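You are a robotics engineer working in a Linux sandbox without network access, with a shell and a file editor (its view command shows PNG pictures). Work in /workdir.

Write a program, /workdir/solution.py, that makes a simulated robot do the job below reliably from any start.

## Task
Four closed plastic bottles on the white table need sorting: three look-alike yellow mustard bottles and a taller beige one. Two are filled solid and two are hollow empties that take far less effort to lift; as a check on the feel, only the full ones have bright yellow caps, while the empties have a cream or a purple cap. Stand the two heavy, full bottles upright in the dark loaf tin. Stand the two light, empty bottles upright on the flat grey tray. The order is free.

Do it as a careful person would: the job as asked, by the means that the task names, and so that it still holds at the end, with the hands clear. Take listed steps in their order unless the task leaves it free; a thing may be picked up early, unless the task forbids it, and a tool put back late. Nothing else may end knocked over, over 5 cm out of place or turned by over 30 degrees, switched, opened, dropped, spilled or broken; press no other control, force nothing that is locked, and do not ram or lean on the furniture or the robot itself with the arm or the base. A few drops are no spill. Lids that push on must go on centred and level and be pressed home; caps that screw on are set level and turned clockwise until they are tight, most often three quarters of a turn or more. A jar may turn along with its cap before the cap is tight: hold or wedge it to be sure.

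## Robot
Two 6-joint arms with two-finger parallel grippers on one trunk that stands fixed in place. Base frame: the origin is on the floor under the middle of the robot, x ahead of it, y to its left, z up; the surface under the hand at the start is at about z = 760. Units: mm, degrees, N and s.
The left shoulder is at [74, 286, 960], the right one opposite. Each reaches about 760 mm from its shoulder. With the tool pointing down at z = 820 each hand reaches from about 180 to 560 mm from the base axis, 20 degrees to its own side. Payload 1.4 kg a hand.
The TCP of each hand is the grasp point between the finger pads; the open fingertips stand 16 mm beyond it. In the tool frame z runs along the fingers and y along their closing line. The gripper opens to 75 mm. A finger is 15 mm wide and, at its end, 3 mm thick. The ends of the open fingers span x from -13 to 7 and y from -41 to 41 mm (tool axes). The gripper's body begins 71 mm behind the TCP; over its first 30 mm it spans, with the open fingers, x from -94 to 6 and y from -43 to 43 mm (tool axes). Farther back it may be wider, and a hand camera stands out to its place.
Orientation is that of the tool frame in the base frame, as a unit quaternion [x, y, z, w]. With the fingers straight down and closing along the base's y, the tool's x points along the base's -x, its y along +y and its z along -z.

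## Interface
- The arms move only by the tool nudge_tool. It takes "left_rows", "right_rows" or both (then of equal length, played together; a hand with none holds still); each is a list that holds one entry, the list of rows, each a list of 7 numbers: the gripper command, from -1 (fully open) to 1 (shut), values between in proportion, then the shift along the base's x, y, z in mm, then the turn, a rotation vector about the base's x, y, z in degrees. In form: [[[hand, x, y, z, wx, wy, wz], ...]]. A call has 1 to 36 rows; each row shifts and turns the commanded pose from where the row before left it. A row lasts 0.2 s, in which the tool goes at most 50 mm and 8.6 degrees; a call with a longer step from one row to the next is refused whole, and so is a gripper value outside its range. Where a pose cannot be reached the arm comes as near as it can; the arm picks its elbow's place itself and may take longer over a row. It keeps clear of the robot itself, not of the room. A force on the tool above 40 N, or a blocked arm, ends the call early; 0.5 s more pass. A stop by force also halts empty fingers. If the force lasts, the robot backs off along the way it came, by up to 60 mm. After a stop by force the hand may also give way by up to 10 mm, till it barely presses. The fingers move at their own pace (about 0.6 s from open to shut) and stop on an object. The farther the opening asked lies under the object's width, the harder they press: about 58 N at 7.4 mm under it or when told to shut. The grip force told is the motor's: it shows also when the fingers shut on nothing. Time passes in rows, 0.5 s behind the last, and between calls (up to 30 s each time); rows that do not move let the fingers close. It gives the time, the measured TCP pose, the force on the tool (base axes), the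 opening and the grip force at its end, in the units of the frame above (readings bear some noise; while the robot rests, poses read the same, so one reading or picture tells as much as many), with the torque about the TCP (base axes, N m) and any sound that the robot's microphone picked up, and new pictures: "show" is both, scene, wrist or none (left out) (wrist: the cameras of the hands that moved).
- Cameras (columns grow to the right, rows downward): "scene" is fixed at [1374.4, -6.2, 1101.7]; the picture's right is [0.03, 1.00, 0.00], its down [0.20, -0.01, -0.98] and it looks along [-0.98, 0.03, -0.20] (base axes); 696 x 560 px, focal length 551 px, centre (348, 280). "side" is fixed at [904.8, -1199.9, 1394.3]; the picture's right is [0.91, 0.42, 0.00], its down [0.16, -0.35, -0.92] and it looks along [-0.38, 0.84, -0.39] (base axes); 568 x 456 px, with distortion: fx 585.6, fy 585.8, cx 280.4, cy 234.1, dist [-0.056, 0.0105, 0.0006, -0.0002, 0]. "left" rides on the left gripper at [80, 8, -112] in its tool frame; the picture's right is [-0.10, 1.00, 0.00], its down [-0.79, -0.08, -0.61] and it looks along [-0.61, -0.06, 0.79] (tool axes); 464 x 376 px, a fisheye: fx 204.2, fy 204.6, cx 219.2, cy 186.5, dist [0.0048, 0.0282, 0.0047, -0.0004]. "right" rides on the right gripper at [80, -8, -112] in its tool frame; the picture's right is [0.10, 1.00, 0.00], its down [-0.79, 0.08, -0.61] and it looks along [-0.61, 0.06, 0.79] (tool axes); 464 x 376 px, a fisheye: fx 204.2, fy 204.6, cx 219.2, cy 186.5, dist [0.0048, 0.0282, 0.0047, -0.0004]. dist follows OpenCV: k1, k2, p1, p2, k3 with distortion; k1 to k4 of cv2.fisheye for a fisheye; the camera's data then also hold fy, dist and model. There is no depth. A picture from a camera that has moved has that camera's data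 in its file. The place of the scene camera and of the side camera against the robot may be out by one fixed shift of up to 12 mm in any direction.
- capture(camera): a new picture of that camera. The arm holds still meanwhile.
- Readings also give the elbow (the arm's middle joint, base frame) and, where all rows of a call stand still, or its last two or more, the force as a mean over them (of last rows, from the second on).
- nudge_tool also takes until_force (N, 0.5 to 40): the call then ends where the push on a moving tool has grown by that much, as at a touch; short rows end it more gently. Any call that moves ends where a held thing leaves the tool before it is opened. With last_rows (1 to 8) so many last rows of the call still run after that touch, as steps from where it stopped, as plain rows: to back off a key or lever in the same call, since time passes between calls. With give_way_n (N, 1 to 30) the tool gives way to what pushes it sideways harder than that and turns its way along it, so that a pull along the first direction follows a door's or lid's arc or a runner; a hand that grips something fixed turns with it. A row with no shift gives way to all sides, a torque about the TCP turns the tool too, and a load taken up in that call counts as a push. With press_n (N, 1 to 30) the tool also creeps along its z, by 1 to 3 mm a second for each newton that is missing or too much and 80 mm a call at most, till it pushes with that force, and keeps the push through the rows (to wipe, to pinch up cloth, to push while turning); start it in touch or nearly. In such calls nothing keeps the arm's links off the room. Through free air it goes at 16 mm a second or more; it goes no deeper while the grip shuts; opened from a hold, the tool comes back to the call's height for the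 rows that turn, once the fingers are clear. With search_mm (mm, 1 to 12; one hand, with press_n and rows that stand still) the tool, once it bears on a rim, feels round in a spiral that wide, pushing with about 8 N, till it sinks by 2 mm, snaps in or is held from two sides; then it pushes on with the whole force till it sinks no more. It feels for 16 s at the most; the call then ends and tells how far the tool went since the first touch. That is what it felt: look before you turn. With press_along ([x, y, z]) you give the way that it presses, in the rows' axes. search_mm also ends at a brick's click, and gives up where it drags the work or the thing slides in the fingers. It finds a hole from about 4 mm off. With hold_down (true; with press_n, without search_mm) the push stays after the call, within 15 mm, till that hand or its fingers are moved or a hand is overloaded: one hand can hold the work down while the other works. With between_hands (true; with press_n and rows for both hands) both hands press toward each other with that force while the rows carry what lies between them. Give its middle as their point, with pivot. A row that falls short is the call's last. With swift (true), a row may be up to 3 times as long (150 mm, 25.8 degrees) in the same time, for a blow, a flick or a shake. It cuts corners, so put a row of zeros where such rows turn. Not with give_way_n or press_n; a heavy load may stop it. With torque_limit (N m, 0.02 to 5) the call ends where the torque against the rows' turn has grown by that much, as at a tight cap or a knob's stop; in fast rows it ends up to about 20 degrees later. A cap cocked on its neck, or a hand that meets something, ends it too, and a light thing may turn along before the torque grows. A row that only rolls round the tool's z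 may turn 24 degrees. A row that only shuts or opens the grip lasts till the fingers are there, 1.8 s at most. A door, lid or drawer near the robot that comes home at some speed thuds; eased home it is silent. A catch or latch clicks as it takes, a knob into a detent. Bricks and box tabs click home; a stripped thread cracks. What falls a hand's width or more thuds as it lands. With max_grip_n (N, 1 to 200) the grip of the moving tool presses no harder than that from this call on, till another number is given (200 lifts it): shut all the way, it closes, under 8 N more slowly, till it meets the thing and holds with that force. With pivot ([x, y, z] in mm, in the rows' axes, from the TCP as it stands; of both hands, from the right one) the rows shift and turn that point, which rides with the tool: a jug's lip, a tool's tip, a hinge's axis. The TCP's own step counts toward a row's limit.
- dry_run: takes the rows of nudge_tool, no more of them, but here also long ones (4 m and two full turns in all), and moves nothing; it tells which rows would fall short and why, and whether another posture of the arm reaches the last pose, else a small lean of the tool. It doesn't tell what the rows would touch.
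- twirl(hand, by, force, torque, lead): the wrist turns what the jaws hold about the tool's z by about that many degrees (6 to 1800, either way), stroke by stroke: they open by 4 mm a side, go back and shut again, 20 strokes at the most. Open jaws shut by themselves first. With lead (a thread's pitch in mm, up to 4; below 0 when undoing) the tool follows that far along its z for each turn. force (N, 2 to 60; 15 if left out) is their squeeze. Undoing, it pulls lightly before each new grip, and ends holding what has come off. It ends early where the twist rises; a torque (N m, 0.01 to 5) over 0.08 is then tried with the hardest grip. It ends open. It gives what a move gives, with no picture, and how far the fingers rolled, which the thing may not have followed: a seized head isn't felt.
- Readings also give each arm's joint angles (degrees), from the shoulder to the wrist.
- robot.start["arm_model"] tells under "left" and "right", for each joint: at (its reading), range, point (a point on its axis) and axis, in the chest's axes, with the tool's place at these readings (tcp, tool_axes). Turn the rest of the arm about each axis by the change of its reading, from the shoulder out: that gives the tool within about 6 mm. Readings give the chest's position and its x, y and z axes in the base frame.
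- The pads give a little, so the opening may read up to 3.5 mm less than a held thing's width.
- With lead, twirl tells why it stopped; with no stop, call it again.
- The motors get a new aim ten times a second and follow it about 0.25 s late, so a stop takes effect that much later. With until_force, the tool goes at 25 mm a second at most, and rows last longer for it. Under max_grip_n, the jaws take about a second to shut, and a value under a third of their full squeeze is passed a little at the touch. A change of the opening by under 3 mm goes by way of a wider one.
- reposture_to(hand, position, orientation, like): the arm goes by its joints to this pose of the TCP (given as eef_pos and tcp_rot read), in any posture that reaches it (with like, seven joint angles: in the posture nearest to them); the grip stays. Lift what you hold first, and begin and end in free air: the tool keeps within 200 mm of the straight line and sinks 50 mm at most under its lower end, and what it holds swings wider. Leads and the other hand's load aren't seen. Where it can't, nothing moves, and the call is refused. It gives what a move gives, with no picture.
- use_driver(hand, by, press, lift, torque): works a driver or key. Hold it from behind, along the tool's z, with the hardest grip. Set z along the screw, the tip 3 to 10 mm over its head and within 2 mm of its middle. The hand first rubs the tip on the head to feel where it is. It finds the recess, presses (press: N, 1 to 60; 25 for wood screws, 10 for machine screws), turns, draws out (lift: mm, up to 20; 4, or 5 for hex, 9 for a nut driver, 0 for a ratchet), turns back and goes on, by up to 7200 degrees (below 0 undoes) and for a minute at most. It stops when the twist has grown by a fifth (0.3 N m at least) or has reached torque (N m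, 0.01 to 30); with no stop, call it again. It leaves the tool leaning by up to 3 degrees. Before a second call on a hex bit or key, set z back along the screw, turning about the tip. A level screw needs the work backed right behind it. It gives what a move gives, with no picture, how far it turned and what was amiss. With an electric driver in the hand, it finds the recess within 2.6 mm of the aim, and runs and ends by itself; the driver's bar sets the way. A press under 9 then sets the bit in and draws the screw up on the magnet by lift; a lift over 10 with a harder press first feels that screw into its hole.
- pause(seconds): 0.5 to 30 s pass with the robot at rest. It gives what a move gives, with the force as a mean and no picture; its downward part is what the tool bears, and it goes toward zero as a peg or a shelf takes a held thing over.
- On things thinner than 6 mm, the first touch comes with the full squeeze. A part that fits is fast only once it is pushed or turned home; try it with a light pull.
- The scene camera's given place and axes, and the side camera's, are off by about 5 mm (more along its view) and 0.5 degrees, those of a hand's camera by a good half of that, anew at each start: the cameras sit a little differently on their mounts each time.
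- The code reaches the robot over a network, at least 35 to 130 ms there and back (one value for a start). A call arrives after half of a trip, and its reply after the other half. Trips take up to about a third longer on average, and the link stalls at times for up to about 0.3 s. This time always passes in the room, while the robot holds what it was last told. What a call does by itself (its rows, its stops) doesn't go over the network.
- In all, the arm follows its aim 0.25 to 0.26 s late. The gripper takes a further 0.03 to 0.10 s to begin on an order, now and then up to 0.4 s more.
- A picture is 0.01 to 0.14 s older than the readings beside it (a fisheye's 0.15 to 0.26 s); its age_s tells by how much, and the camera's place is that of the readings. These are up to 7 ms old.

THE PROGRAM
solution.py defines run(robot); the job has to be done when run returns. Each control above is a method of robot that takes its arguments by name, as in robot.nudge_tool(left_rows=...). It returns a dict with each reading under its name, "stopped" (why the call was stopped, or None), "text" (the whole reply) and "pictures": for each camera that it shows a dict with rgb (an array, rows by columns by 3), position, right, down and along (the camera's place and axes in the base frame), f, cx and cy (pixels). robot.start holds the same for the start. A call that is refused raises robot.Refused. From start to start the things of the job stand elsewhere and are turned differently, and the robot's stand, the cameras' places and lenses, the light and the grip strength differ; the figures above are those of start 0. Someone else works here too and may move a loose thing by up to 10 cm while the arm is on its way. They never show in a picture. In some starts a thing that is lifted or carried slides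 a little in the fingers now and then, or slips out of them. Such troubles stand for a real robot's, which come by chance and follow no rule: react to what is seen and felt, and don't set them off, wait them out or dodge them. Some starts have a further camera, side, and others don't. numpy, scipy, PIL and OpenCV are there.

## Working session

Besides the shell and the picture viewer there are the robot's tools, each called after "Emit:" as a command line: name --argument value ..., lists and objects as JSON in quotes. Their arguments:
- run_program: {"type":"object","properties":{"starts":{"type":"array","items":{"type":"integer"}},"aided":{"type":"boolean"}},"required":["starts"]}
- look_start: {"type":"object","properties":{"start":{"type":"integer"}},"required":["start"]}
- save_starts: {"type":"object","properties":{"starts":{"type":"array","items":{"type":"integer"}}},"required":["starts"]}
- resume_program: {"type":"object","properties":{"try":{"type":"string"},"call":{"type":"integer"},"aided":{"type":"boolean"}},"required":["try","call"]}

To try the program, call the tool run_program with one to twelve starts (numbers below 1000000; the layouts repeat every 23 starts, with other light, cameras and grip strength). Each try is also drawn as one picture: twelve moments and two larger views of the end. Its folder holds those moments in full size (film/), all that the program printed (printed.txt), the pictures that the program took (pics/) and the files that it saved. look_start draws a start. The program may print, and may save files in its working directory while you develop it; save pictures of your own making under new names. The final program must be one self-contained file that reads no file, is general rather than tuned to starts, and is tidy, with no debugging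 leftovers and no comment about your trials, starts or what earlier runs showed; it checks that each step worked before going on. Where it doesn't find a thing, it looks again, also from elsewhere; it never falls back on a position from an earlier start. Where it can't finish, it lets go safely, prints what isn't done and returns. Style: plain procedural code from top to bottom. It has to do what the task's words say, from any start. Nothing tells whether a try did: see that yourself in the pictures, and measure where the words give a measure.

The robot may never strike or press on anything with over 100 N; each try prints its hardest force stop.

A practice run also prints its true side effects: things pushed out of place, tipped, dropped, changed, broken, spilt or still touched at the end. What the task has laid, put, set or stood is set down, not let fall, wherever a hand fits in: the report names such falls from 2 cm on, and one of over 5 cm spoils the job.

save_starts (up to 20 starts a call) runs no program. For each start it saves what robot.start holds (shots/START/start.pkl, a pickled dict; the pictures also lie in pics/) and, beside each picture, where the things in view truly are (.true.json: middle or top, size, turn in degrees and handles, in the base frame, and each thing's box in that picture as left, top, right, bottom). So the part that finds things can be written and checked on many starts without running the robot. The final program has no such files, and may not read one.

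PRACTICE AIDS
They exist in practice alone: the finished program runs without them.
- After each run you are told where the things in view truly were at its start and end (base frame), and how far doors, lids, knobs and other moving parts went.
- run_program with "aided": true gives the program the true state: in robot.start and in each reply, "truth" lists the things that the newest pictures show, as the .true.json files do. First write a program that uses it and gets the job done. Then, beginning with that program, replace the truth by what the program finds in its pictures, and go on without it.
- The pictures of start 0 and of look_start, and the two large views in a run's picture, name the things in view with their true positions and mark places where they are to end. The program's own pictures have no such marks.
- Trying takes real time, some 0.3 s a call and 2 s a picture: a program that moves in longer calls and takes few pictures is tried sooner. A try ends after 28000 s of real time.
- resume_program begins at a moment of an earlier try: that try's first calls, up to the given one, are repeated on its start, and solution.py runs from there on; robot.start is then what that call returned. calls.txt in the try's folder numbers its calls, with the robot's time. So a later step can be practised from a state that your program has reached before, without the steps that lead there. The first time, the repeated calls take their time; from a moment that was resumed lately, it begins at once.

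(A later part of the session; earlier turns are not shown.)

```bash
cd /workdir/dev && cat p3_look.py; cat p9_debug.py; cat mk.sh; cat show.py
```

```text
# ---------------------------------------------------------------- keeping track

def new_world(robot):
    world = {"robot": robot, "reading": robot.start, "cameras": list(robot.start["pictures"]), "things": []}
    for name, picture in robot.start["pictures"].items():
        if name in HANDS:
            world[name] = {"mount": inv(read_pose(world, name)) @ camera_pose(picture), "faults": np.zeros(24),
                           "doubt": FAULTS, "grip": OPEN, "load": 0.0, "held": None, "hold": np.eye(4)}
        else:
            world[name] = {"pose": camera_pose(picture), "doubt": covariance(9, 9, 9, 0.5, 0.5, 0.5)}
    return world


def take_view(world, name):
    return make_view(world, name, world["robot"].capture(camera=name)["pictures"][name])


def keep_camera(world, view):
    """Take over what a fit has told of a fixed camera's place or of an arm's faults."""
    camera = world[view["name"]]
    if view["name"] not in HANDS:
        camera.update(pose=view["pose"], doubt=covariance(0.3, 0.3, 0.3, 0.02, 0.02, 0.02))
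        return
    tool, steps = view["pose"] @ inv(camera["mount"]), fault_steps(view["name"], view["read"])
    to_tool = carry_step(view["pose"][:3, 3], tool[:3, 3])
    before, after = steps @ camera["doubt"] @ steps.T, to_tool @ view["doubt left"] @ to_tool.T
    gain = camera["doubt"] @ steps.T @ inv(before)
    camera["faults"] = camera["faults"] + gain @ (step_between(view["read"], tool) - steps @ camera["faults"])
    camera["doubt"] = camera["doubt"] + gain @ (after - before) @ gain.T + FAULT_DRIFT


def judge_bottles(world):
    """Take the two bottles for full that feel heaviest, as far as they were lifted, and have the yellowest caps."""
    def heaviness(bottle):
        return (bottle.get("weight", 2.7) - 2.7) / 2 + (0.42 - bottle.get("paleness", 0.62)) / 0.2

    for rank, bottle in enumerate(sorted(world["things"][2:], key=heaviness)):
        bottle["full"] = rank >= 2


def conclude(world, views):
    """Take over the outcome of a fit; tell whether the pictures of all cameras bear it out."""
    things = world["things"]
    steady = [view for view in views if not astray(view, things, 0.5)]
    for view in steady:
        keep_camera(world, view)
    unsure = doubtful(views, things, 0.45)
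    for index, thing in enumerate(things):
        thing["sure"] = index not in unsure
        if thing["hand"]:
            world[thing["hand"]]["hold"] = inv(true_pose(world, thing["hand"])) @ thing["pose"]
        elif is_upright(thing["pose"]):
            thing["pose"] = standing(things, thing["kind"], thing["pose"])
    if not any(thing["hand"] for thing in things):
        read_caps(steady, things)
        judge_bottles(world)
    return not unsure and len(steady) == len(views)


def expect(world):
    """Guess that the things are where they were, or where the hand that holds one has taken it."""
    for thing in world["things"]:
        thing.update(guessed(thing["pose"], 3, 3), before=thing["pose"], hand=None)
        for hand in HANDS:
            if world[hand]["held"] is thing:
                tool = true_pose(world, hand)
                T = tool @ world[hand]["hold"]
                to_foot = carry_step(tool[:3, 3], T[:3, 3])
                thing.update(pose=T, doubt=to_foot @ PINCHED @ to_foot.T, hand=hand)
                thing["from camera"] = inv(world[hand]["mount"]) @ world[hand]["hold"]


def has_moved(thing):
    step = step_between(thing["before"], thing["pose"])
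    return not thing["hand"] and (norm(step[:3]) > 12 or norm(step[3:]) > 12)


def look(world):
    """Bring the world up to date from all cameras; tell whether all is clearly seen and nothing has moved."""
    things, views = world["things"], [take_view(world, name) for name in world["cameras"]]
    expect(world)
    settle(views, things)
    return conclude(world, views) and not any(has_moved(thing) for thing in things)




# ================= development logging
import pickle, time, traceback, os
np.set_printoptions(precision=1, suppress=True, linewidth=200)
LOG = []
import builtins
_out = None
def dprint(*a):
    global _out
    if _out is None: _out = open('debug.txt', 'w')
    builtins.print(*a, file=_out, flush=True)
T0 = time.time()
class Spy:
    def __init__(s, robot):
        s.r = robot; s.start = robot.start; s.Refused = robot.Refused; s.n = 0
    def __getattr__(s, name):
        f = getattr(s.r, name)
        def g(**k):
            r = f(**k); s.n += 1; LOG.append((name, k, r))
            if name == 'nudge_tool':
                for h in HANDS:
                    if h + '_rows' in k:
                        rows = np.array(k[h + '_rows'][0])
                        odd = [l for l in r['text'].split('\n') if 'reach' in l or 'sound' in l]
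                        dprint(f"      #{s.n} t{r['time']:.0f} {h[0]} g{rows[0,0]:.0f} n{len(rows)} d{rows[:,1:].sum(0)} p{r[h+'_eef_pos']} F{r.get(h+'_mean force')} op {r[h+'_opening']}", 'STOP ' + str(r['stopped']) if r['stopped'] else '', odd or '')
            return r
        return g
def brief(t):
    T = t['pose']; return f"{t['kind'][:4]}{'F' if t.get('full') else ''}({T[0,3]:.0f},{T[1,3]:.0f},{T[2,3]-TABLE:.1f};{yaw_of(T):.0f},{tilt_of(T):.1f})"
def short(v):
    if isinstance(v, dict): return brief(v) if 'kind' in v else ''
    if isinstance(v, np.ndarray) and v.shape == (4, 4): return str(tool_numbers(v))
    if isinstance(v, (list, tuple)): return '[' + ' '.join(short(x) for x in v[:8]) + ']'
    if isinstance(v, float): return f'{v:.2f}'
    return str(v)[:60]
def traced(f):
    def g(*a, **k):
        dprint(f'> {f.__name__}', *[short(x) for x in a], f'[{time.time()-T0:.0f}s]')
        r = f(*a, **k)
        if r is not None: dprint(f'< {f.__name__}', short(r))
        return r
    return g
for _n in 'survey choose_transfer pick_up deliver set_down let_go home_in travel heft plan_spot lift'.split():
    if _n in globals(): globals()[_n] = traced(globals()[_n])
_trial = trial
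_trials = []
def trial(views, things, number, change):
    r = _trial(views, things, number, change); _trials.append((number if change else -1, r[1])); return r
_settle = settle
def settle(views, things):
    del _trials[:]; _settle(views, things)
    if len(_trials) > 1:
        ns = sorted(set(n for n, _ in _trials))
        dprint('   TRIALS', len(_trials), {n: round(max(m for k, m in _trials if k == n)) for n in ns}, 'RELOCATE' if max(m for _, m in _trials) >= _trials[0][1] + 10 else '')
_conclude = conclude
STATES = []
def conclude(world, views):
    things = world['things']; S = [support([v], things) for v in views]; h, c = np.sum(S, 0); n = world['robot'].n
    prior = {k: dict(world[k]) for k in world['cameras']}; seen = [dict(t) for t in things]
    ok = _conclude(world, views)
    dprint(f'   look #{n}', '' if ok else 'UNSURE', ' '.join(f'{brief(t)}{a:.0f}/{b:.0f}' for t, a, b in zip(things, h, c)))
    for v, (a, b) in zip(views, S):
        if v['name'] in HANDS:
            M = inv(world[v['name']]['mount']); d = step_between(v['guess'] @ M, v['pose'] @ M)
            if norm(d) > 1 or v['pose'][2, 3] < 1150: dprint('        ', v['name'], f'{a.sum():.0f}/{b.sum():.0f}', 'news', d, 'tool', tool_numbers(v['pose'] @ M), 'slide %s' % step_between(prior[v['name']]['hold'], world[v['name']]['hold']) if world[v['name']]['held'] else '')
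    tr = {}
    for e in LOG[-len(views):]:
        for t in e[2].get('truth', []):
            if t['name'].endswith(('bottle', 'tin', 'tray')): tr[t['name']] = t
    if tr: dprint('         TRUTH', ' '.join(f"{k[:5]}({t.get('centre', t.get('top'))},{t['yaw']},{t.get('tilt')})".replace('.0', '').replace(' ', '') for k, t in sorted(tr.items())))
    STATES.append((n, seen, [{k: v[k] for k in ('name', 'pose', 'guess')} for v in views], prior))
    return ok
_cal = calibrate_mount
def calibrate_mount(camera, views):
    b = camera['mount'][:3, 3].copy(); _cal(camera, views); dprint('   mount', camera['mount'][:3, 3] - b)
_judge = judge_bottles
_last = [None]
def judge_bottles(world):
    _judge(world); w = [round(float(t.get('weight', 0)), 1) for t in world['things'][2:]]
    if w != _last[0]: dprint('   judge', w, [round(float(t.get('paleness', 0)), 2) for t in world['things'][3:]], [t['full'] for t in world['things'][2:]])
    _last[0] = w
_run = run
def run(robot):
    try: _run(Spy(robot))
    except Exception: print(traceback.format_exc()); dprint(traceback.format_exc())
    dprint('real time', time.time() - T0)
    pickle.dump((robot.start, LOG, STATES), open('log.pkl', 'wb'))
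cd /workdir/dev; cat p1_head.py p2_see.py p3_look.py p4_plan.py p5_job.py > core.py
if [ "$1" = final ]; then cp core.py ../solution.py; else cat core.py p9_debug.py > ../solution.py; fi
python3 -c "import sys;sys.path.insert(0,'..');import solution" && wc -l core.py
import re,sys,glob
r,s=sys.argv[1].split('/');a,b=int(sys.argv[2]),int(sys.argv[3]);n=0
for l in open('/workdir/runs/%03d_start%s/debug.txt'%(int(r),s)).read().split('\n'):
    m=re.search(r'#(\d+)',l);n=int(m.group(1)) if m else n
    if a<=n<=b: print(l[:230])
```

```bash
cd /workdir/dev && cat p2_see.py
```

```text
# ---------------------------------------------------------------- pictures

def project(view, points):
    picture = view["picture"]
    x, y, z = np.moveaxis(to_local(view["pose"], points), -1, 0)
    k = picture.get("dist", np.zeros(5))
    if picture.get("model") == "fisheye":
        r = np.hypot(x, y) + 1e-9
        angle = np.minimum(np.arctan2(r, z), 1.6)
        scale = angle * np.polyval([k[3], k[2], k[1], k[0], 1], angle ** 2) / r
    else:
        z = np.maximum(z, 30)
        scale = np.polyval([k[4], k[1], k[0], 1], np.minimum((x * x + y * y) / z ** 2, 1.5)) / z
    return np.stack([picture["cx"] + picture["f"] * scale * x,
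                     picture["cy"] + picture.get("fy", picture["f"]) * scale * y], -1)


def pixel_at(image, spots):
    columns = np.clip(np.rint(spots[..., 0]), 0, image.shape[1] - 1).astype(int)
    return image[np.clip(np.rint(spots[..., 1]), 0, image.shape[0] - 1).astype(int), columns]


def blend_at(image, spots):
    return cv2.remap(image, spots.astype(np.float32), None, cv2.INTER_LINEAR, borderMode=cv2.BORDER_REPLICATE)


def camera_pose(picture):
    axes = np.array([picture["right"], picture["down"], picture["along"]]).T
    return pose(picture["position"], Rotation.from_matrix(axes).as_matrix())


def colour_maps(image):
    """For each colour, how well each pixel matches it; the table is (1, 1, 1) in the image."""
    red, green, blue = cv2.split(cv2.GaussianBlur(image, (0, 0), 0.6))
    green, blue = green / (red + 0.01), blue / (red + 0.01)
    yellow = ramp(blue, 0.56, 0.42) * ramp(green, 0.66, 0.73) * ramp(red, 0.15, 0.25)
    pale = ramp(blue, 0.92, 0.85) * ramp(blue, 0.42, 0.54) * ramp(green, 0.78, 0.84) * ramp(red, 0.35, 0.48)
    purple = ramp(green, 0.86, 0.76) * ramp(blue - green, 0, 0.08)
    plain = ramp(blue, 0.72, 0.82) * ramp(green, 0.84, 0.91)
    with_labels = np.zeros(red.shape, np.uint8)
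    borders = cv2.findContours((yellow > 0.5).astype(np.uint8), cv2.RETR_EXTERNAL, cv2.CHAIN_APPROX_SIMPLE)[0]
    cv2.drawContours(with_labels, borders, -1, 1, -1)
    maps = {"yellow": np.minimum(yellow + 0.6 * pale, 1), "cap": np.minimum(yellow + pale, 1),
            "beige": np.minimum(pale + purple, 1), "purple": purple,
            "dark": plain * ramp(red, 0.62, 0.5), "rim": plain * ramp(red, 0.82, 0.62)}
    maps["mustard"] = np.maximum(yellow, with_labels)
    maps["tall"] = maps["beige"] * (1 - maps["mustard"])
    maps["tin"] = maps["dark"] * ramp(blue, 0.8, 0.88)
    maps["tray"] = plain * ramp(red, 0.86, 0.72) * ramp(red, 0.34, 0.52) * ramp(blue, 0.86, 0.94)
    return maps


def guess_camera(world, view):
    """Set the view's camera to its likely pose, with the doubt in that."""
    camera = world[view["name"]]
    if view["name"] in HANDS:
        steps = fault_steps(view["name"], view["read"])
        tool = moved(view["read"], steps @ camera["faults"])
        T = tool @ camera["mount"]
        view["steps"] = carry_step(tool[:3, 3], T[:3, 3]) @ steps
        view.update(pose=T, guess=T, doubt=view["steps"] @ camera["doubt"] @ view["steps"].T)
    else:
        view.update(pose=camera["pose"], guess=camera["pose"], doubt=camera["doubt"])


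def make_view(world, name, picture):
    """A picture with its camera's likely pose, its colour maps and the pixels that tell nothing."""
    view = {"name": name, "picture": picture}
    if name in HANDS:
        view["read"] = read_pose(world, name)
    guess_camera(world, view)
    rgb = picture["rgb"].astype(np.float32)
    height, width = rgb.shape[:2]
    blind = np.ones((height, width), np.uint8)
    blind[2:-2, 2:-2] = 0
    if picture.get("model") == "fisheye":
        rows, columns = np.mgrid[:height, :width]
        blind[np.hypot(columns - width / 2, rows - height / 2) > width / 2 - 6] = 1
    if "white" not in world[name]:
        spots = project(view, np.mgrid[350:900:15, -450:600:15, TABLE:TABLE + 1].reshape(3, -1).T)
        cloth = pixel_at(rgb, spots[pixel_at(blind, spots) == 0])
        world[name]["white"] = np.median(cloth[cloth.min(1) >= np.percentile(cloth.min(1), 70)], 0)
    view["image"] = rgb / world[name]["white"]
    view["maps"] = colour_maps(view["image"])
    arms = np.zeros_like(blind)
    for hand in HANDS:
        middles, radii = arm_balls(hand, true_pose(world, hand), world["reading"][hand + "_opening"])
        ahead = to_local(view["pose"], middles)
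        for spot, radius, place in zip(project(view, middles), radii, ahead):
            if norm(place) > radius + 35 and place[2] > 0:
                size = 1.15 * picture["f"] * (radius + 4) / norm(place)
                cv2.circle(arms, tuple(int(v) for v in spot), int(size), 1, -1)
    if name in HANDS:
        gap = np.array([[7, 1, 16], [7, -1, 16], [7, -1, -40], [7, 1, -40]]) * [1, world["reading"][name + "_opening"] / 2, 1]
        cv2.fillConvexPoly(arms, project(view, to_base(true_pose(world, name), gap)).astype(np.int32), 0)
    view["blind"] = blind | cv2.dilate(arms & (view["maps"]["dark"] > 0.5), np.ones((5, 5), np.uint8))
    return view


def facing(view, thing):
    """Which faces of the thing's mesh look toward the camera, and how far off they are."""
    mesh = MESHES[thing["kind"]]
    rays = to_local(thing["pose"], view["pose"][:3, 3]) - mesh["middles"]
    return (rays * mesh["normals"]).sum(2) > 0, norm(rays, axis=2)


def render(view, things):
    """For each pixel, the index of the thing that it shows (-1 for none) and its distance."""
    corners, depths, owners = [np.zeros((1, 4, 2))], [[1e5]], [[-1]]
    for index, thing in enumerate(things):
        front, depth = facing(view, thing)
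        if thing["kind"] in HOLLOW:
            depth[-1] += 300
        a = project(view, to_base(thing["pose"], MESHES[thing["kind"]]["points"]))
        b = np.roll(a, -1, 1)
        corners.append(np.stack([a[:-1], b[:-1], b[1:], a[1:]], 2)[front])
        depths.append(depth[front])
        owners.append(np.full(front.sum(), index))
    corners = np.rint(np.clip(np.concatenate(corners), -2000, 2000) * 8).astype(np.int32)
    depths, owners = np.concatenate(depths), np.concatenate(owners)
    faces = np.zeros(view["blind"].shape, np.int32)
    for face in np.argsort(-depths)[1:]:
        cv2.fillConvexPoly(faces, corners[face], int(face), cv2.LINE_8, 3)
    return owners[faces], depths[faces]


def outline(view, thing):
    """Points of the thing's outline, their pixels, outward directions in the picture and colours."""
    mesh, T = MESHES[thing["kind"]], thing["pose"]
    V, N = mesh["points"], mesh["normals"]
    front, _ = facing(view, thing)
    k, j = np.nonzero(front != np.roll(front, 1, 1))
    m, n = np.nonzero(front[1:] != front[:-1])
    starts = to_base(T, np.r_[V[k, j], V[m + 1, n]])
    ends = to_base(T, np.r_[V[k + 1, j], mesh["next"][m + 1, n]])
    normals = np.r_[N[k, j] + N[k, j - 1], N[m, n] + N[m + 1, n]] @ T[:3, :3].T
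    lengths = norm(project(view, starts) - project(view, ends), axis=1) + 1e-6
    run = np.cumsum(np.r_[0, lengths])
    marks = np.arange(0.001, run[-1], max(3.0, run[-1] / 400))
    i = np.searchsorted(run, marks) - 1
    points = starts[i] + ((marks - run[i]) / lengths[i])[:, None] * (ends - starts)[i]
    spots = project(view, points)
    tangents = project(view, points + 0.01 * (ends - starts)[i]) - spots
    outward = tangents[:, ::-1] * [1, -1] / (norm(tangents, axis=1, keepdims=True) + 1e-12)
    outward *= np.sign(((project(view, points + normals[i]) - spots) * outward).sum(1))[:, None]
    return points, spots, outward, mesh["colours"][np.r_[k, m + front[m + 1, n]][i]]


def find_edges(view, things, reach):
    """For each thing's visible outline points: how far out the real edge lies, and how surely."""
    owner, depth = render(view, things)
    kinds = np.array([thing["kind"] for thing in things] + [""])
    found = []
    for index, thing in enumerate(things):
        points, spots, outward, colours = outline(view, thing)
        beyond = spots + 2 * outward
        seen = ((pixel_at(owner, spots - outward) == index) & (kinds[pixel_at(owner, beyond)] != thing["kind"])
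                & (pixel_at(depth, beyond) > norm(points - view["pose"][:3, 3], axis=1))
                & (pixel_at(view["blind"], spots) == 0) & (colours != "shadow"))
        if not seen.any():
            continue
        points, spots, outward, colours = points[seen], spots[seen], outward[seen], colours[seen]
        steps = np.arange(-reach - 2, reach + 3)
        lines = spots[:, None] + steps[:, None] * outward[:, None]
        match = np.zeros(lines.shape[:2])
        for colour in np.unique(colours):
            match[colours == colour] = blend_at(view["maps"][colour], lines[colours == colour])
        rgb = blend_at(view["image"], lines)
        slope = norm(rgb[:, 2:] - rgb[:, :-2], axis=2)
        before, here, after = slope[:, :-2], slope[:, 1:-1], slope[:, 2:]
        sure = (np.clip(match[:, :-4] - match[:, 4:], 0, 1) * (here >= before) * (here >= after)
                * (pixel_at(view["blind"], lines[:, 2:-2]) == 0))
        best = np.arange(len(points)), (sure * np.sqrt(here) * np.exp(-0.7 * (steps[2:-2] / reach) ** 2)).argmax(1)
        fine = 0.5 * (before - after) / np.minimum(before - 2 * here + after, -1e-6)
        found.append((index, points, spots, outward, steps[best[1] + 2] + np.clip(fine[best], -0.5, 0.5),
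                      sure[best] * ramp(here[best], 0.03, 0.15)))
    return found


def fit(views, things, reaches=(12, 8, 5, 3, 3)):
    """Move things and cameras, each within its doubt of its guess, till outlines meet edges."""
    items = things + views
    stiffness = block_diag(*[inv(item["doubt"]) for item in items])
    for reach in reaches:
        rows, offsets, weights = [np.zeros((0, len(stiffness)))], [[]], [[]]
        ties = np.eye(len(stiffness))
        for number, view in enumerate(views, len(things)):
            for index, thing in enumerate(things):
                if thing["hand"] == view["name"]:
                    thing["guess"] = view["pose"] @ thing["from camera"]
                    ties[6 * index:6 * index + 6, 6 * number:6 * number + 6] = -carry_step(
                        view["pose"][:3, 3], thing["pose"][:3, 3])
            for index, points, spots, outward, offset, weight in find_edges(view, things, reach):
                pull = np.stack([((project(view, points + 0.1 * axis) - spots) * outward).sum(1) * 10
                                 for axis in np.eye(3)], 1)
                row = np.zeros((len(points), len(stiffness)))
                for i, sign in ((index, 1), (number, -1)):
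                    lever = points - items[i]["pose"][:3, 3]
                    row[:, 6 * i:6 * i + 6] = sign * np.c_[pull, np.radians(np.cross(lever, pull))]
                rows.append(row)
                offsets.append(offset)
                weights.append(weight)
        J, offsets, weights = np.concatenate(rows), np.concatenate(offsets), np.concatenate(weights)
        strain = np.concatenate([step_between(item["guess"], item["pose"]) for item in items])
        change = np.zeros(len(stiffness))
        for scale in reach / np.array([1, 2, 3, 4]):
            trust = 0.5 * weights / (1 + ((offsets - J @ change) / scale) ** 2) ** 2
            normal = (J.T * trust) @ J + ties.T @ stiffness @ ties
            change = np.linalg.solve(normal, J.T @ (trust * offsets) - ties.T @ stiffness @ strain)
        for item, step in zip(items, change.reshape(-1, 6)):
            item["pose"] = moved(item["pose"], step)
    remaining = inv(normal).reshape(len(items), 6, len(items), 6)
    for number, item in enumerate(items):
        item["doubt left"] = remaining[number, :, number]


def support(views, things):
    """For each thing, how many points of its outline lie on a real edge, and how many are in sight."""
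    hits, counts = np.zeros((2, len(things)))
    for view in views:
        for index, _, _, _, offset, weight in find_edges(view, things, 3):
            hits[index] += ((weight > 0.2) & (np.abs(offset) < 1.5)).sum()
            counts[index] += len(offset)
    return hits, counts


def aimed(view, things, reach=40):
    """The camera's pose, turned so that the things' silhouettes cover their colours as well as they can."""
    owner, _ = render(view, things)
    overlap = 0
    for kind in set(thing["kind"] for thing in things):
        shape = np.isin(owner, [i for i, thing in enumerate(things) if thing["kind"] == kind]).astype(np.float32)
        evidence = np.pad((view["maps"][kind] - 0.3) * (view["blind"] == 0), reach).astype(np.float32)
        overlap += cv2.matchTemplate(evidence, shape - cv2.GaussianBlur(shape, (0, 0), 6), cv2.TM_CCORR)
    shift = np.arange(-reach, reach + 1)
    right, down = np.array(cv2.minMaxLoc(overlap - 0.02 * (shift ** 2 + shift[:, None] ** 2))[3]) - reach
    return view["pose"] @ pose([0, 0, 0], turn(np.degrees([down, -right, 0]) / view["picture"]["f"]))


# ---------------------------------------------------------------- finding things

CELL = 10
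CORNER, FAR_CORNER = np.array([130, -760, TABLE + 5]), np.array([1000, 860, TABLE + 250])
GRID = np.stack(np.meshgrid(*map(np.arange, CORNER, FAR_CORNER, [CELL] * 3), indexing="ij"), -1)
# How far a held bottle or a hand's camera may be from its guess: three shifts, three turns.
PINCHED = covariance(1, 1, 1.5, 1.5, 1.5, 1.5)
LOST = covariance(15, 15, 15, 4, 4, 4)


def guessed(T, shift, twist):
    """A guess for a loose thing with this much doubt; one that stands can only slide and turn on its ground."""
    lift, tip = (0.05, 0.05) if is_upright(T) else (shift, twist)
    return {"pose": T, "guess": T, "doubt": covariance(shift, shift, lift, tip, tip, twist)}


def cell_votes(views, kind, others):
    """For each cell over the table, how much the pictures speak for a thing of this kind in it, beside the others."""
    cells = GRID[:, :, :BLOCKS[kind][-1][-1] // CELL + 1]
    votes = np.zeros(cells.shape[:3])
    kinds = np.array([other["kind"] for other in others] + [""])
    for view in views:
        maps = view["maps"]
        vote = 2 * maps[kind] - 1 + np.maximum(np.maximum(maps["mustard"], maps["tall"]) - maps[kind], 0)
        owner, depth = render(view, others)
        spots = project(view, cells)
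        hidden = pixel_at(depth, spots) < norm(cells - view["pose"][:3, 3], axis=-1) - 10
        votes += pixel_at(vote * (view["blind"] == 0) * (kinds[owner] != kind), spots) * ~hidden
    votes[distance_to([other for other in others if other["kind"] not in HOLLOW], cells) < 0] = -2
    return votes


def search(votes, kind, fallen=False):
    """The pose, standing or fallen, in which a thing of this kind gathers the most votes."""
    points = RANDOM.uniform([-180, -135, 0], [180, 135, 246], (20000, 3))
    points = points[distance_to([{"kind": kind, "pose": np.eye(4)}], points) < -3][:150]

    def poses(numbers):
        T = pose([0, 0, 0], Rotation.from_euler("ZYZ", numbers[..., 3:], degrees=True).as_matrix())
        turned = to_base(T, points)
        T[..., :3, 3] = numbers[..., :3] - turned.mean(-2) * (1 - UP) - turned.min(-2) * UP
        return T

    def cost(numbers):
        cells = np.rint((to_base(poses(numbers), points) - CORNER) / CELL).astype(int)
        return -votes.flat[np.ravel_multi_index(np.moveaxis(cells, -1, 0), votes.shape, mode="clip")].mean(-1)

    low = np.r_[CORNER[:2], TABLE + 3, -180, 15 * fallen, 0]
    high = np.r_[FAR_CORNER[:2], TABLE + 3 + 70 * fallen, 180, 100 * fallen, 180 * fallen]
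    return poses(evolve(cost, low, high, 3000)[0])


def likely_poses(views, kind, others, fallen):
    """Poses from which to fit a thing that has to be found anew, turned and, if it may have fallen, end for end."""
    votes = cell_votes(views, kind, others)
    starts = [standing(others, kind, search(votes, kind))]
    if fallen:
        T = search(votes, kind, fallen)
        starts += [T, T @ pose(GRIPS[kind]["cap"][0] * UP, turn([180, 0, 0]))]
    return [T @ pose([0, 0, 0], turn(yaw * UP)) for T in starts for yaw in (0, 60, 120)]


def doubtful(views, things, share, needed=0):
    """Indices of the things with less than this share of their outline on edges, or with too few edge points."""
    hits, counts = support(views, things)
    return list(np.nonzero((hits + 12 < share * (counts + 12)) | (hits < needed))[0])


def astray(view, things, share):
    """Whether a hand's picture as a whole has less than this share of the outlines on edges."""
    hits, counts = support([view], things)
    return view["name"] in HANDS and hits.sum() + 12 < share * (counts.sum() + 12)


def explanations(views, things):
    """Changes, each to one of the fitted things or views, that might make the outlines match better."""
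    suspects, missing = doubtful(views, things, 0.62, 30), doubtful(views, things, 0.55, 30)
    for index, thing in enumerate(things):
        step = step_between(thing["guess"], thing["pose"])
        if index in suspects or step @ inv(thing["doubt"]) @ step > 4:
            if thing["hand"]:
                yield index, {"doubt": 16 * thing["doubt"]}
                continue
            fallen = index in missing and thing["kind"] not in HOLLOW
            for T in [thing["pose"]] + likely_poses(views, thing["kind"], things[:index] + things[index + 1:], fallen):
                yield index, guessed(T, 50, 30)
    for number, view in enumerate(views, len(things)):
        if astray(view, things, 0.62):
            starts = [moved(view["guess"], shift) for shift in 18 * np.r_[np.eye(6)[:3], -np.eye(6)[:3], [[0] * 6]]]
            for T in [view["pose"]] + [aimed(dict(view, pose=start), things) for start in starts]:
                yield number, {"pose": T, "doubt": LOST}


def trial(views, things, number, change):
    """Fit copies of the things and views after a change to one; give the copies and how well they match."""
    items = [dict(item) for item in things + views]
    items[number].update(change)
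    fit(items[len(things):], items[:len(things)])
    hits, counts = support(items[len(things):], items[:len(things)])
    return items, (hits - 0.4 * counts).sum()


def settle(views, things):
    """Fit the things and views, and adopt one explanation after another while that makes them match better."""
    outcome, best = trial(views, things, 0, {})
    for _ in range(6):
        options = [(*trial(views, things, number, change), number)
                   for number, change in explanations(outcome[len(things):], outcome[:len(things)])]
        if max([match for _, match, _ in options], default=best) < best + 10:
            break
        outcome, best, number = max(options, key=lambda option: option[1])
        (things + views)[number].update(outcome[number])
    for item, fitted in zip(things + views, outcome):
        item.update(fitted)


def find_all(views):
    """All six things from scratch, while the hands' cameras are still only roughly known."""
    things = []
    for kind in KINDS:
        found = standing(things, kind, search(cell_votes(views, kind, things), kind))
        things.append(dict(guessed(found, 50, 30), kind=kind, hand=None, tries=0, dropped=False))
        if len(things) >= 3:
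            for view in views:
                if view["name"] in HANDS:
                    view["pose"] = aimed(view, things)
            fit(views, things, (12, 8, 5))
    fit(views, things, (20, 14, 8))
    settle(views, things)
    return things


def read_caps(views, things):
    """Note how pale each mustard bottle's cap is: the share of blue in it."""
    owners = [render(view, things)[0] for view in views]
    for index, thing in enumerate(things):
        if thing["kind"] == "mustard":
            cap = to_base(thing["pose"], np.mgrid[-4:5:4, -4:5:4, 158:175:4].reshape(3, -1).T)
            samples = [thing.get("paleness", 0.42)]
            for view, owner in zip(views, owners):
                spots = project(view, cap)
                seen = (pixel_at(owner, spots) == index) & (pixel_at(view["blind"], spots) == 0)
                red, _, blue = pixel_at(view["image"], spots[seen]).T
                samples.extend(blue / (red + 0.01))
            thing["paleness"] = np.median(samples)


def calibrate_mount(camera, views):
    """Shift a hand camera on its mount till the open fingertips appear where its pictures show them."""
    lightest = np.max([view["image"][..., 0] for view in views], 0)
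    view = dict(views[0], pose=camera["mount"])
    tips = FINGERTIP * [[1, 1, 1], [1, -1, 1]]
    spots = project(view, tips)
    window = np.mgrid[-16:16:0.25, -14:24:0.25].T
    offsets = []
    for spot in spots:
        _, blobs = cv2.connectedComponents((blend_at(lightest, spot + window) < 0.47).astype(np.uint8))
        finger = (blobs == np.bincount(blobs[-1], blobs[-1] > 0).argmax()) & (blobs > 0)
        top = finger.any(1).argmax()
        if not 4 < top < 110 or finger[top + 3].sum() > 32:
            return
        offsets += [window[top + 3][finger[top + 3], 0].mean(), window[top, 0, 1] - 0.4]
    J = np.stack([(project(view, tips - axis) - spots).ravel() for axis in np.eye(3)], 1)
    shift = np.linalg.solve(J.T @ J + 0.08 * np.eye(3), J.T @ offsets)
    camera["mount"] = moved(camera["mount"], np.r_[shift, 0, 0, 0])
```

```bash
cd /workdir/dev && python3 show.py 15/15 222 272
```

```text
      #222 t362 l g-1 n10 d[ -2.   -2.6 -72.4   0.2   0.5  -0.3] p[581.7, 187.4, 919.6] F[3.25, -2.51, 1.69] op 75.1  
      #223 t363 l g-1 n3 d[ 0.2  0.7 -7.3  0.   0.8 -0.3] p[581.2, 188.3, 914.6] F[0.11, -0.35, 0.98] op 75.1  
      #224 t364 l g-1 n3 d[ 0.7 -0.2 -2.3 -0.1  0.4 -0. ] p[581.4, 188.0, 913.0] F[-7.58, 5.6, -0.13] op 75.1  
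   look #228  tray(438,-291,0.0;-100,0.0)254/277 tin(573,326,0.0;2,0.0)242/269 tall(474,-369,4.0;-99,0.0)220/272 mustF(625,333,4.0;170,0.0)186/214 mustF(582,187,0.0;53,0.0)302/336 must(437,-219,4.0;13,0.0)219/242
         left 207/248 news [ 2.2  2.6  0.2 -0.2 -0.2  0.5] tool [582.4 187.7 919.3  53.2  -0.2  64.4] 
         TRUTH clean([473,-370,885],81,0) honey([435,-220,844],-165,0) loaf([570,323,795],2,0) mild([623,331,844],-5,0) musta([579,185,840],51,0) objec([437,-292,771],-100,0)
      #229 t368 l g-1 n7 d[ -2.4  -3.1 -48.    0.2   0.1  -0.5] p[581.4, 185.3, 868.4] F[0.93, 0.18, 2.11] op 75.1  
      #230 t369 l g-1 n3 d[-2.4 -0.4 -3.4  0.2  0.2  0. ] p[578.1, 185.8, 861.4] F[-0.98, 1.03, 0.94] op 75.1  
      #231 t370 l g-1 n3 d[ 0.9 -0.9  3.6 -0.1 -0.3 -0.1] p[579.5, 184.9, 863.0] F[1.57, -0.94, 0.62] op 75.1  
      #232 t372 l g-1 n3 d[-0.5  0.   2.   0.  -0.   0.2] p[577.9, 184.9, 862.8] F[-3.13, 3.13, -0.12] op 75.1  
   look #236  tray(438,-291,0.0;-100,0.0)248/274 tin(573,326,0.0;2,0.0)229/272 tall(474,-369,4.0;-99,0.0)222/270 mustF(625,333,4.0;170,0.0)161/193 mustF(582,187,0.0;53,0.0)255/341 must(437,-219,4.0;13,0.0)222/243
         left 165/264 news [ 0.4  0.8 -0.6 -0.1  0.1  0.1] tool [579.3 185.8 868.5  52.5   0.4  64.4] 
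         TRUTH clean([473,-370,885],81,0) honey([435,-220,844],-165,0) loaf([570,323,795],2,0) mild([623,331,844],-5,0) musta([579,185,840],51,0) objec([437,-292,771],-100,0)
      #237 t375 l g-1 n3 d[ 1.1 -0.7  2.8 -0.1 -0.4  0.3] p[578.9, 183.2, 867.1] F[-5.15, 5.09, 0.2] op 75.1  
   look #241  tray(438,-292,0.0;-100,0.0)243/274 tin(573,326,0.0;2,0.0)234/268 tall(474,-369,4.0;-98,0.0)219/268 mustF(625,333,4.0;170,0.0)162/195 mustF(582,187,0.0;53,0.0)267/328 must(437,-219,4.0;13,0.0)222/243
         left 184/256 news [ 0.2  0.6  0.6 -0.   0.   0.2] tool [580.5 184.7 873.3  53.2  -0.2  64.3] 
         TRUTH clean([473,-370,885],81,0) honey([435,-220,844],-165,0) loaf([570,323,795],2,0) mild([623,331,844],-5,0) musta([579,185,840],51,0) objec([437,-292,771],-100,0)
< home_in True
      #242 t379 l g1 n5 d[0. 0. 0. 0. 0. 0.] p[578.6, 183.2, 867.0] F[0.36, -0.26, 0.71] op 54.3  
> lift  left [1379s]
      #243 t381 l g1 n6 d[10.8  1.6 28.1  0.9 -4.9  1. ] p[579.3, 183.3, 868.5] F[-1.24, 0.49, -4.33] op 54.3  
      #244 t383 l g1 n5 d[-1.7  0.7 28.6 -0.   0.2 -0.1] p[584.0, 186.4, 910.0] F[-1.35, 1.82, -3.46] op 35.8  
      #245 t384 l g1 n4 d[ -4.6  -3.1 -14.   -1.3   3.1  -1.3] p[584.2, 186.4, 909.6] F[3.75, -2.62, 0.33] op 35.8  
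      #246 t386 l g1 n4 d[ -4.9  -3.1 -13.5  -1.1   2.8  -1. ] p[583.7, 185.6, 908.7] F[-4.05, 5.32, -0.04] op 35.8  
      #247 t387 l g1 n4 d[ -4.5  -2.2 -12.6  -0.9   2.7  -0.8] p[583.8, 185.6, 908.0] F[-1.12, 1.49, 2.75] op 35.8  
< lift False
> deliver  left [1389s]
   TRIALS 19 {-1: 566, 4: 744, 8: 742} RELOCATE
   look #251  tray(438,-292,0.0;-100,0.0)245/279 tin(573,326,0.0;2,0.0)241/266 tall(474,-370,4.0;-98,0.0)220/267 mustF(625,333,4.0;170,0.0)185/217 mustF(581,184,-1.1;51,0.7)272/315 must(437,-219,4.0;13,0.0)214/239
         left 186/234 news [0.7 0.8 0.8 0.4 0.  0.3] tool [585.8 187.5 915.2  53.4  -0.8  66.6] slide [44.7  4.4  5.6  0.9  2.6  2. ]
         TRUTH clean([473,-370,885],81,0) honey([435,-220,844],-165,0) loaf([570,323,795],2,0) mild([623,331,844],-5,0) musta([580,182,840],49,0) objec([437,-292,771],-100,0)
> plan_spot  left tin(573,326,0.0;2,0.0) [1484s]
< plan_spot [[ -48.7   -4.5    4.    11.     0.  -180. ] 0.37]
> travel  left [ 528.5  320.  1012.4   14.7   -1.3   67.1] [1488s]
      #252 t422 l g1 n21 d[-49.5 130.  105.5   2.4  -4.9 -39.7] p[506.4, 294.9, 950.9] F[1.31, -2.4, -3.12] op 35.5  
< travel True
> home_in  left tin(573,326,0.0;2,0.0) [ -48.7   -4.5    4.    11.     0.  -180. ] [92 80 40 12] [1540s]
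      #253 t424 l g1 n8 d[ 17.1  23.1  57.5  -2.3 -11.3   4.4] p[515.8, 313.6, 974.6] F[-2.0, -2.61, -7.61] op 35.5  
      #254 t426 l g1 n5 d[ 8.7  3.7 30.   0.2 -5.4  1. ] p[525.1, 319.7, 990.7] F[-1.28, -1.89, -8.54] op 35.4  
      #255 t427 l g1 n4 d[ 0.5 -2.5 11.4 -0.6 -1.8 -0. ] p[536.8, 324.9, 1022.1] F[0.15, -0.48, -8.64] op 35.4  
      #256 t428 l g1 n5 d[ -8.4  -7.7 -24.   -0.9   4.9  -2.1] p[530.8, 320.8, 1017.7] F[2.98, -0.56, -4.45] op 35.4  
< home_in False
> lift  left [1551s]
      #257 t430 l g1 n6 d[0. 0. 0. 0. 0. 0.] p[530.8, 320.8, 1017.7] F[2.49, -0.29, -5.06] op 35.4  
      #258 t431 l g1 n3 d[-0. -0. -0. -0. -0. -0.] p[530.8, 320.8, 1017.8] F[2.48, 0.03, -5.29] op 35.4  
< lift True
   TRIALS 27 {-1: 390, 1: 708, 3: 563, 8: 409} RELOCATE
   look #262  tray(438,-291,0.0;-100,0.0)261/287 tin(573,389,0.0;-29,0.0)127/143 tall(474,-370,4.0;-98,0.0)239/278 mustF(623,373,4.0;140,0.0)181/203 mustF(530,321,109.8;14,1.3)282/340 must(437,-219,4.0;13,0.0)215/241
         left 133/179 news [-2.5 -2.  -2.6 -0.1  0.8 -0.1] tool [ 530.2  321.4 1026.8   15.4   -1.2   69. ] slide [ 1.2 -1.2 -1.4 -0.   0.7 -0.6]
         TRUTH clean([473,-370,885],81,0) honey([435,-220,844],-165,0) loaf([569,386,795],-29,0) mild([620,371,844],-37,0) musta([525,319,949],10,1) objec([437,-292,771],-100,0)
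> plan_spot  left tin(573,389,0.0;-29,0.0) [1623s]
< plan_spot [[ -48.3   -3.6    4.    13.5    0.  -180. ] 0.33]
> travel  left [ 532.1  408.  1012.9  -13.8   -0.8   67.8] [1624s]
      #263 t465 l g1 n13 d[  0.   88.4 -18.6   6.4   2.7 -29.9] p[528.2, 407.6, 1010.0] F[-4.11, -3.0, -5.87] op 35.3  
< travel True
> home_in  left tin(573,389,0.0;-29,0.0) [ -48.3   -3.6    4.    13.5    0.  -180. ] [92 80 40 12] [1659s]
      #264 t466 l g1 n3 d[ 5.2 -0.9 -5.2 -0.1  0.8 -0. ] p[532.0, 407.0, 1005.5] F[-5.76, -2.25, -5.63] op 35.4  
   look #268  tray(438,-291,0.0;-100,0.0)262/286 tin(572,389,0.0;-29,0.0)115/130 tall(474,-370,4.0;-98,0.0)234/273 mustF(625,373,4.0;139,0.0)124/146 mustF(526,411,96.0;-16,0.9)192/275 must(436,-219,4.0;13,0.0)218/241
         left 112/178 news [ 1.6  0.7 -0.9  0.4  0.   0. ] tool [ 532.7  409.  1012.8  -14.    -0.8   67.3] slide [ 0.5  0.1 -1.3  0.5  0.4  0.5]
         TRUTH clean([473,-370,885],81,0) honey([435,-220,844],-165,0) loaf([569,386,795],-29,0) mild([620,371,844],-37,0) musta([524,409,936],-18,1) objec([437,-292,771],-100,0)
      #269 t469 l g1 n4 d[  0.1  -0.7 -11.6  -0.4  -0.9   0.9] p[534.5, 407.4, 1000.2] F[-0.12, 1.06, -1.28] op 35.3  
      #270 t470 l g1 n3 d[-2.6 -1.4 -7.2 -0.5  0.5  0.1] p[531.0, 406.3, 990.7] F[-0.82, 0.72, -2.25] op 35.3  
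      #271 t472 l g1 n3 d[ 0.4 -0.4  2.9 -0.1 -0.3 -0.1] p[531.0, 405.3, 990.7] F[-2.98, -0.16, -4.32] op 35.3  
      #272 t473 l g1 n3 d[ 0.4  0.6  2.9 -0.  -0.3 -0. ] p[530.9, 405.8, 990.9] F[-2.82, -1.1, -5.67] op 35.3  
```

```bash
cd /workdir/dev && mkdir -p v31 && cp p?_*.py v31/ && cat ed.py && python3 show.py 15/22 160 200 | grep -v TRUTH | cut -c1-200 && cat scan.py
```

```text
def edit(fn, pairs):
    s=open(fn).read()
    for a,b in pairs:
        if isinstance(a,tuple):
            i=s.index(a[0]);j=s.index(a[1],i) if a[1] else len(s);s=s[:i]+b+s[j:]
        else:
            assert s.count(a)==1,(fn,a,s.count(a));s=s.replace(a,b)
    open(fn,'w').write(s)
   look #163  tray(642,-246,0.0;-4,0.0)193/280 tin(671,425,0.0;-92,0.0)199/242 tall(722,-267,4.0;-79,0.0)212/256 mustF(483,261,0.0;-129,0.0)270/293 must(585,-225,4.0;58,0.0)199/222 mustF(553,152,0.0;1
         left 285/325 news [ 0.2 -0.6  0.  -0.   0.1 -0.1] tool [481.4 261.5 926.4 -41.3   0.3  62.9] 
< home_in True
      #164 t290 l g1 n5 d[0. 0. 0. 0. 0. 0.] p[478.3, 261.8, 922.0] F[-0.48, -0.25, 1.49] op 35.8  
> lift  left [1036s]
      #165 t291 l g1 n6 d[15.9 -1.5 27.7 -0.1 -6.4 -1.3] p[479.3, 261.0, 923.1] F[-3.16, -0.57, -3.12] op 35.8  
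      #166 t293 l g1 n5 d[-2.1  0.5 29.5  0.1  0.2  0. ] p[478.0, 261.4, 942.5] F[0.29, -1.1, -7.83] op 35.8  
      #167 t294 l g1 n3 d[ 0.1  0.3 10.1  0.3 -0.8  0.1] p[478.3, 261.8, 950.4] F[-0.33, -1.43, -8.1] op 35.8  
< lift True
> heft  left [1041s]
      #168 t296 l g1 n7 d[ 0.  0. 18.  0.  0.  0.] p[479.1, 262.2, 967.9] F[0.3, -0.65, -7.46] op 35.8  
      #169 t298 l g1 n7 d[  0.   0. -18.   0.   0.   0.] p[479.2, 261.8, 963.0] F[0.32, 0.66, -1.87] op 35.8  
< heft 4.67
   judge [0.7, 4.3, 1.2, 0.0] [0.2, 0.65, 0.21] [False, True, False, True]
> deliver  left [1046s]
   look #173  tray(642,-246,0.0;-4,0.0)204/285 tin(671,425,0.0;-92,0.0)195/241 tall(722,-267,4.0;-79,0.0)221/264 mustF(485,261,40.1;-129,0.7)271/312 must(585,-225,4.0;58,0.0)201/225 mustF(553,152,0.0;
         left 284/339 news [-0.5  0.2 -0.6  0.   0.3  0.1] tool [481.7 261.7 966.1 -41.1   0.7  63.3] slide [-0.1  0.3  0.6  0.1 -0.2  0.4]
> plan_spot  left tin(671,425,0.0;-92,0.0) [1059s]
< plan_spot [[ -52.6    0.     4.    31.3    0.  -180. ] 0.35]
> travel  left [ 671.9  476.2 1022.    27.1    0.2   62.9] [1062s]
      #174 t310 l g1 n25 d[188.7 219.8  80.1  -6.6  -2.9  69.3] p[540.9, 333.8, 1038.0] FNone op 0.1 STOP stopped in row 9 (left hand): the held thing left the tool; the commanded pose is now the meas
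< travel False
> let_go  left mustF(566,338,0.0;-107,0.0) [1095s]
      #175 t312 l g-1 n5 d[0. 0. 0. 0. 0. 0.] p[540.7, 332.6, 1037.5] F[0.87, 0.13, -0.16] op 75.3  
      #176 t313 l g-1 n3 d[ 0.  0. -0.  0. -0.  0.] p[540.7, 332.6, 1037.5] F[1.21, 0.33, -0.08] op 75.3  
   TRIALS 11 {-1: 379, 3: 607} RELOCATE
   look #180  tray(642,-247,0.0;-4,0.0)188/248 tin(671,424,0.0;-92,0.0)191/232 tall(722,-266,4.0;-79,0.0)234/277 mustF(508,294,0.0;-116,0.0)194/211 must(585,-224,4.0;58,0.0)169/194 mustF(553,152,0.0;1
         left 174/199 news [ 0.4  0.1  0.7  0.1 -0.3 -0.2] tool [ 543.4  332.9 1041.7  -19.4    4.1   69.7] 
> choose_transfer  [1157s]
< choose_transfer [left mustF(553,152,0.0;177,0.0) [  2.6   0.  111.4 180.    0.   63.6]]
> pick_up  left mustF(553,152,0.0;177,0.0) [  2.6   0.  111.4 180.    0.   63.6] [1221s]
> travel  left [550.4 151.9 989.4  -3.4  -0.   63.6] [1221s]
      #181 t346 l g-1 n10 d[   6.3 -179.8  -52.8   -1.7    6.6   16.5] p[545.1, 154.6, 989.0] F[-0.12, 0.54, 1.7] op 75.3  
< travel True
> heft  left [1244s]
      #182 t348 l g-1 n7 d[ 0.  0. 18.  0.  0.  0.] p[545.6, 154.2, 997.1] F[-0.62, 0.95, -2.35] op 75.3  
      #183 t350 l g-1 n7 d[  0.   0. -18.   0.   0.   0.] p[546.2, 154.0, 992.1] F[0.43, 0.35, 2.23] op 75.3  
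< heft 0.06
> home_in  left mustF(553,152,0.0;177,0.0) [  2.6   0.  111.4 180.    0.   63.6] [118.00 47.20 0] [1247s]
      #184 t352 l g-1 n3 d[ 0.8 -1.2 -7.4 -0.3  0.5  0.1] p[547.5, 152.7, 983.9] F[0.5, 0.62, 2.64] op 75.3  
   look #188  tray(642,-247,0.0;-4,0.0)211/277 tin(671,424,0.0;-92,0.0)202/248 tall(722,-266,4.0;-79,0.0)254/301 mustF(508,294,0.0;-116,0.0)199/219 must(585,-224,4.0;58,0.0)137/161 mustF(553,151,0.0;1
         left 260/296 news [-0.3  1.4  0.2  0.4 -0.1 -0. ] tool [550.6 153.2 988.8  -3.3   0.5  63.9] 
      #189 t357 l g-1 n10 d[ -0.4  -2.  -70.6  -0.5   0.3  -1. ] p[548.3, 149.7, 913.3] F[0.22, -0.33, 3.02] op 75.3  
   look #193  tray(642,-247,0.0;-4,0.0)196/261 tin(671,424,0.0;-92,0.0)191/225 tall(722,-266,4.0;-79,0.0)255/314 mustF(508,293,0.0;-114,0.0)216/250 must(585,-224,4.0;58,0.0)171/196 mustF(553,153,0.0;1
         left 388/450 news [ 0.7 -0.2  0.6  0.   0.2 -0.2] tool [552.2 150.3 919.3  -4.8  -0.2  63.4] 
      #194 t362 l g-1 n7 d[ -2.5   2.9 -48.4   0.2  -0.2   2. ] p[546.3, 151.9, 863.7] F[0.27, 0.0, 2.67] op 75.3  
   look #198  tray(642,-247,0.0;-4,0.0)195/263 tin(671,424,0.0;-92,0.0)184/228 tall(722,-266,4.0;-79,0.0)258/313 mustF(508,293,0.0;-115,0.0)199/250 must(585,-224,4.0;58,0.0)183/207 mustF(552,153,0.0;1
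         left 384/479 news [ 0.2  0.7 -0.4  0.   0.1  0. ] tool [550.7 153.3 869.7  -3.4  -0.2  63.3] 
< home_in True
      #199 t367 l g1 n5 d[0. 0. 0. 0. 0. 0.] p[546.1, 151.6, 863.6] F[0.14, 0.22, 1.26] op 54.4  
> lift  left [1295s]
      #200 t369 l g1 n6 d[21.9 -7.1 39.1 -2.6 -7.5  0.4] p[547.1, 152.2, 865.0] F[-3.76, 1.37, -2.47] op 54.4  
import sys,re,glob,numpy as np
for d in sorted(sum([glob.glob('/workdir/runs/%03d_start*'%int(a)) for a in sys.argv[1:]],[]),key=lambda d:(d.split('_')[0],int(d.split('start')[1]))):
    try: L=open(d+'/debug.txt').read().split('\n')
    except OSError: continue
    ev=[];n=0;tr=sum('TRIALS' in l for l in L);fn=''
    for l in L:
        m=re.search(r'#(\d+)',l);n=m.group(1) if m else n
        if l.startswith('> '): fn=l.split()[1]
        if 'STOP' in l: ev.append(f"#{n} {fn} STOP {l.split('):')[1][:22]} z{l.split('p[')[1].split(']')[0].split(',')[2]}")
        if 'UNSURE' in l: ev.append(f'#{n} UNSURE')
        if 'RELOCATE' in l: ev.append(f'#{n} RELOC')
        if l.endswith('False') and l.startswith('<'): ev.append(f'#{n} {l[2:]}')
        if 'Traceback' in l: ev.append('CRASH')
        if 'slide [' in l:
            v=np.array(l.split('slide [')[1].split(']')[0].split(),float)
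            if np.linalg.norm(v[:3])>3 or np.linalg.norm(v[3:5])>3: ev.append(f'#{n} {fn} slide {v}')
    print(d.split('/')[-1],'picks',sum(l.startswith('> pick_up') for l in L),'trials',tr,'|','; '.join(ev))
```

```bash
cd /workdir && grep -h STOP runs/01[345]_*/debug.txt | cut -c1-260; ls runs | tail -14; ls runs/015_start15
```

```text
      #177 t234 l g1 n3 d[-1.1  0.4  9.1 -0.2 -0.5 -0.1] p[673.2, 92.4, 997.8] F[-2.87, 1.05, -3.1] op 0.0 STOP stopped in row 3 (left hand): the held thing left the tool; the commanded pose is now the measured one 
      #169 t222 l g1 n5 d[-1.2  1.4 29.6  0.1  0.3 -0.2] p[437.7, 154.8, 964.8] F[0.33, -0.66, -0.19] op 0.1 STOP stopped in row 5 (left hand): the held thing left the tool; the commanded pose is now the measured one 
      #189 t303 l g1 n5 d[ 2.  -0.4 23.4 -0.9 -1.6  0. ] p[680.5, 89.5, 952.9] F[0.41, 0.07, -0.63] op 0.0 STOP stopped in row 5 (left hand): the held thing left the tool; the commanded pose is now the measured one 
      #17 t55 r g-1 n3 d[-1.6  1.1  6.8  0.2 -0.6  0.1] p[517.4, 90.1, 1086.7] F[0.0, -1.35, -2.49] op 74.9 STOP stopped in row 3 (right hand): the arm was blocked; the commanded pose is now the measured one 
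      #143 t271 r g-1 n3 d[ 0.7 -0.3  2.1  0.1 -0.2  0.2] p[498.5, 95.0, 1037.0] F[0.43, 0.01, -2.71] op 74.9 STOP stopped in row 3 (right hand): the arm was blocked; the commanded pose is now the measured one 
      #185 t336 r g1 n7 d[ 0.  0. 18.  0.  0.  0.] p[500.5, 92.4, 1073.9] F[-1.43, -1.3, -3.78] op 36.0 STOP stopped in row 7 (right hand): the arm was blocked; the commanded pose is now the measured one 
      #174 t310 l g1 n25 d[188.7 219.8  80.1  -6.6  -2.9  69.3] p[540.9, 333.8, 1038.0] FNone op 0.1 STOP stopped in row 9 (left hand): the held thing left the tool; the commanded pose is now the measured one 
014_start8
014_start9
015_start11
015_start12
015_start13
015_start14
015_start15
015_start16
015_start22
015_start4
015_start5
015_start6
015_start7
015_start9
calls.txt
debug.txt
film
film.png
log.pkl
pics
printed.txt
solution.py
```

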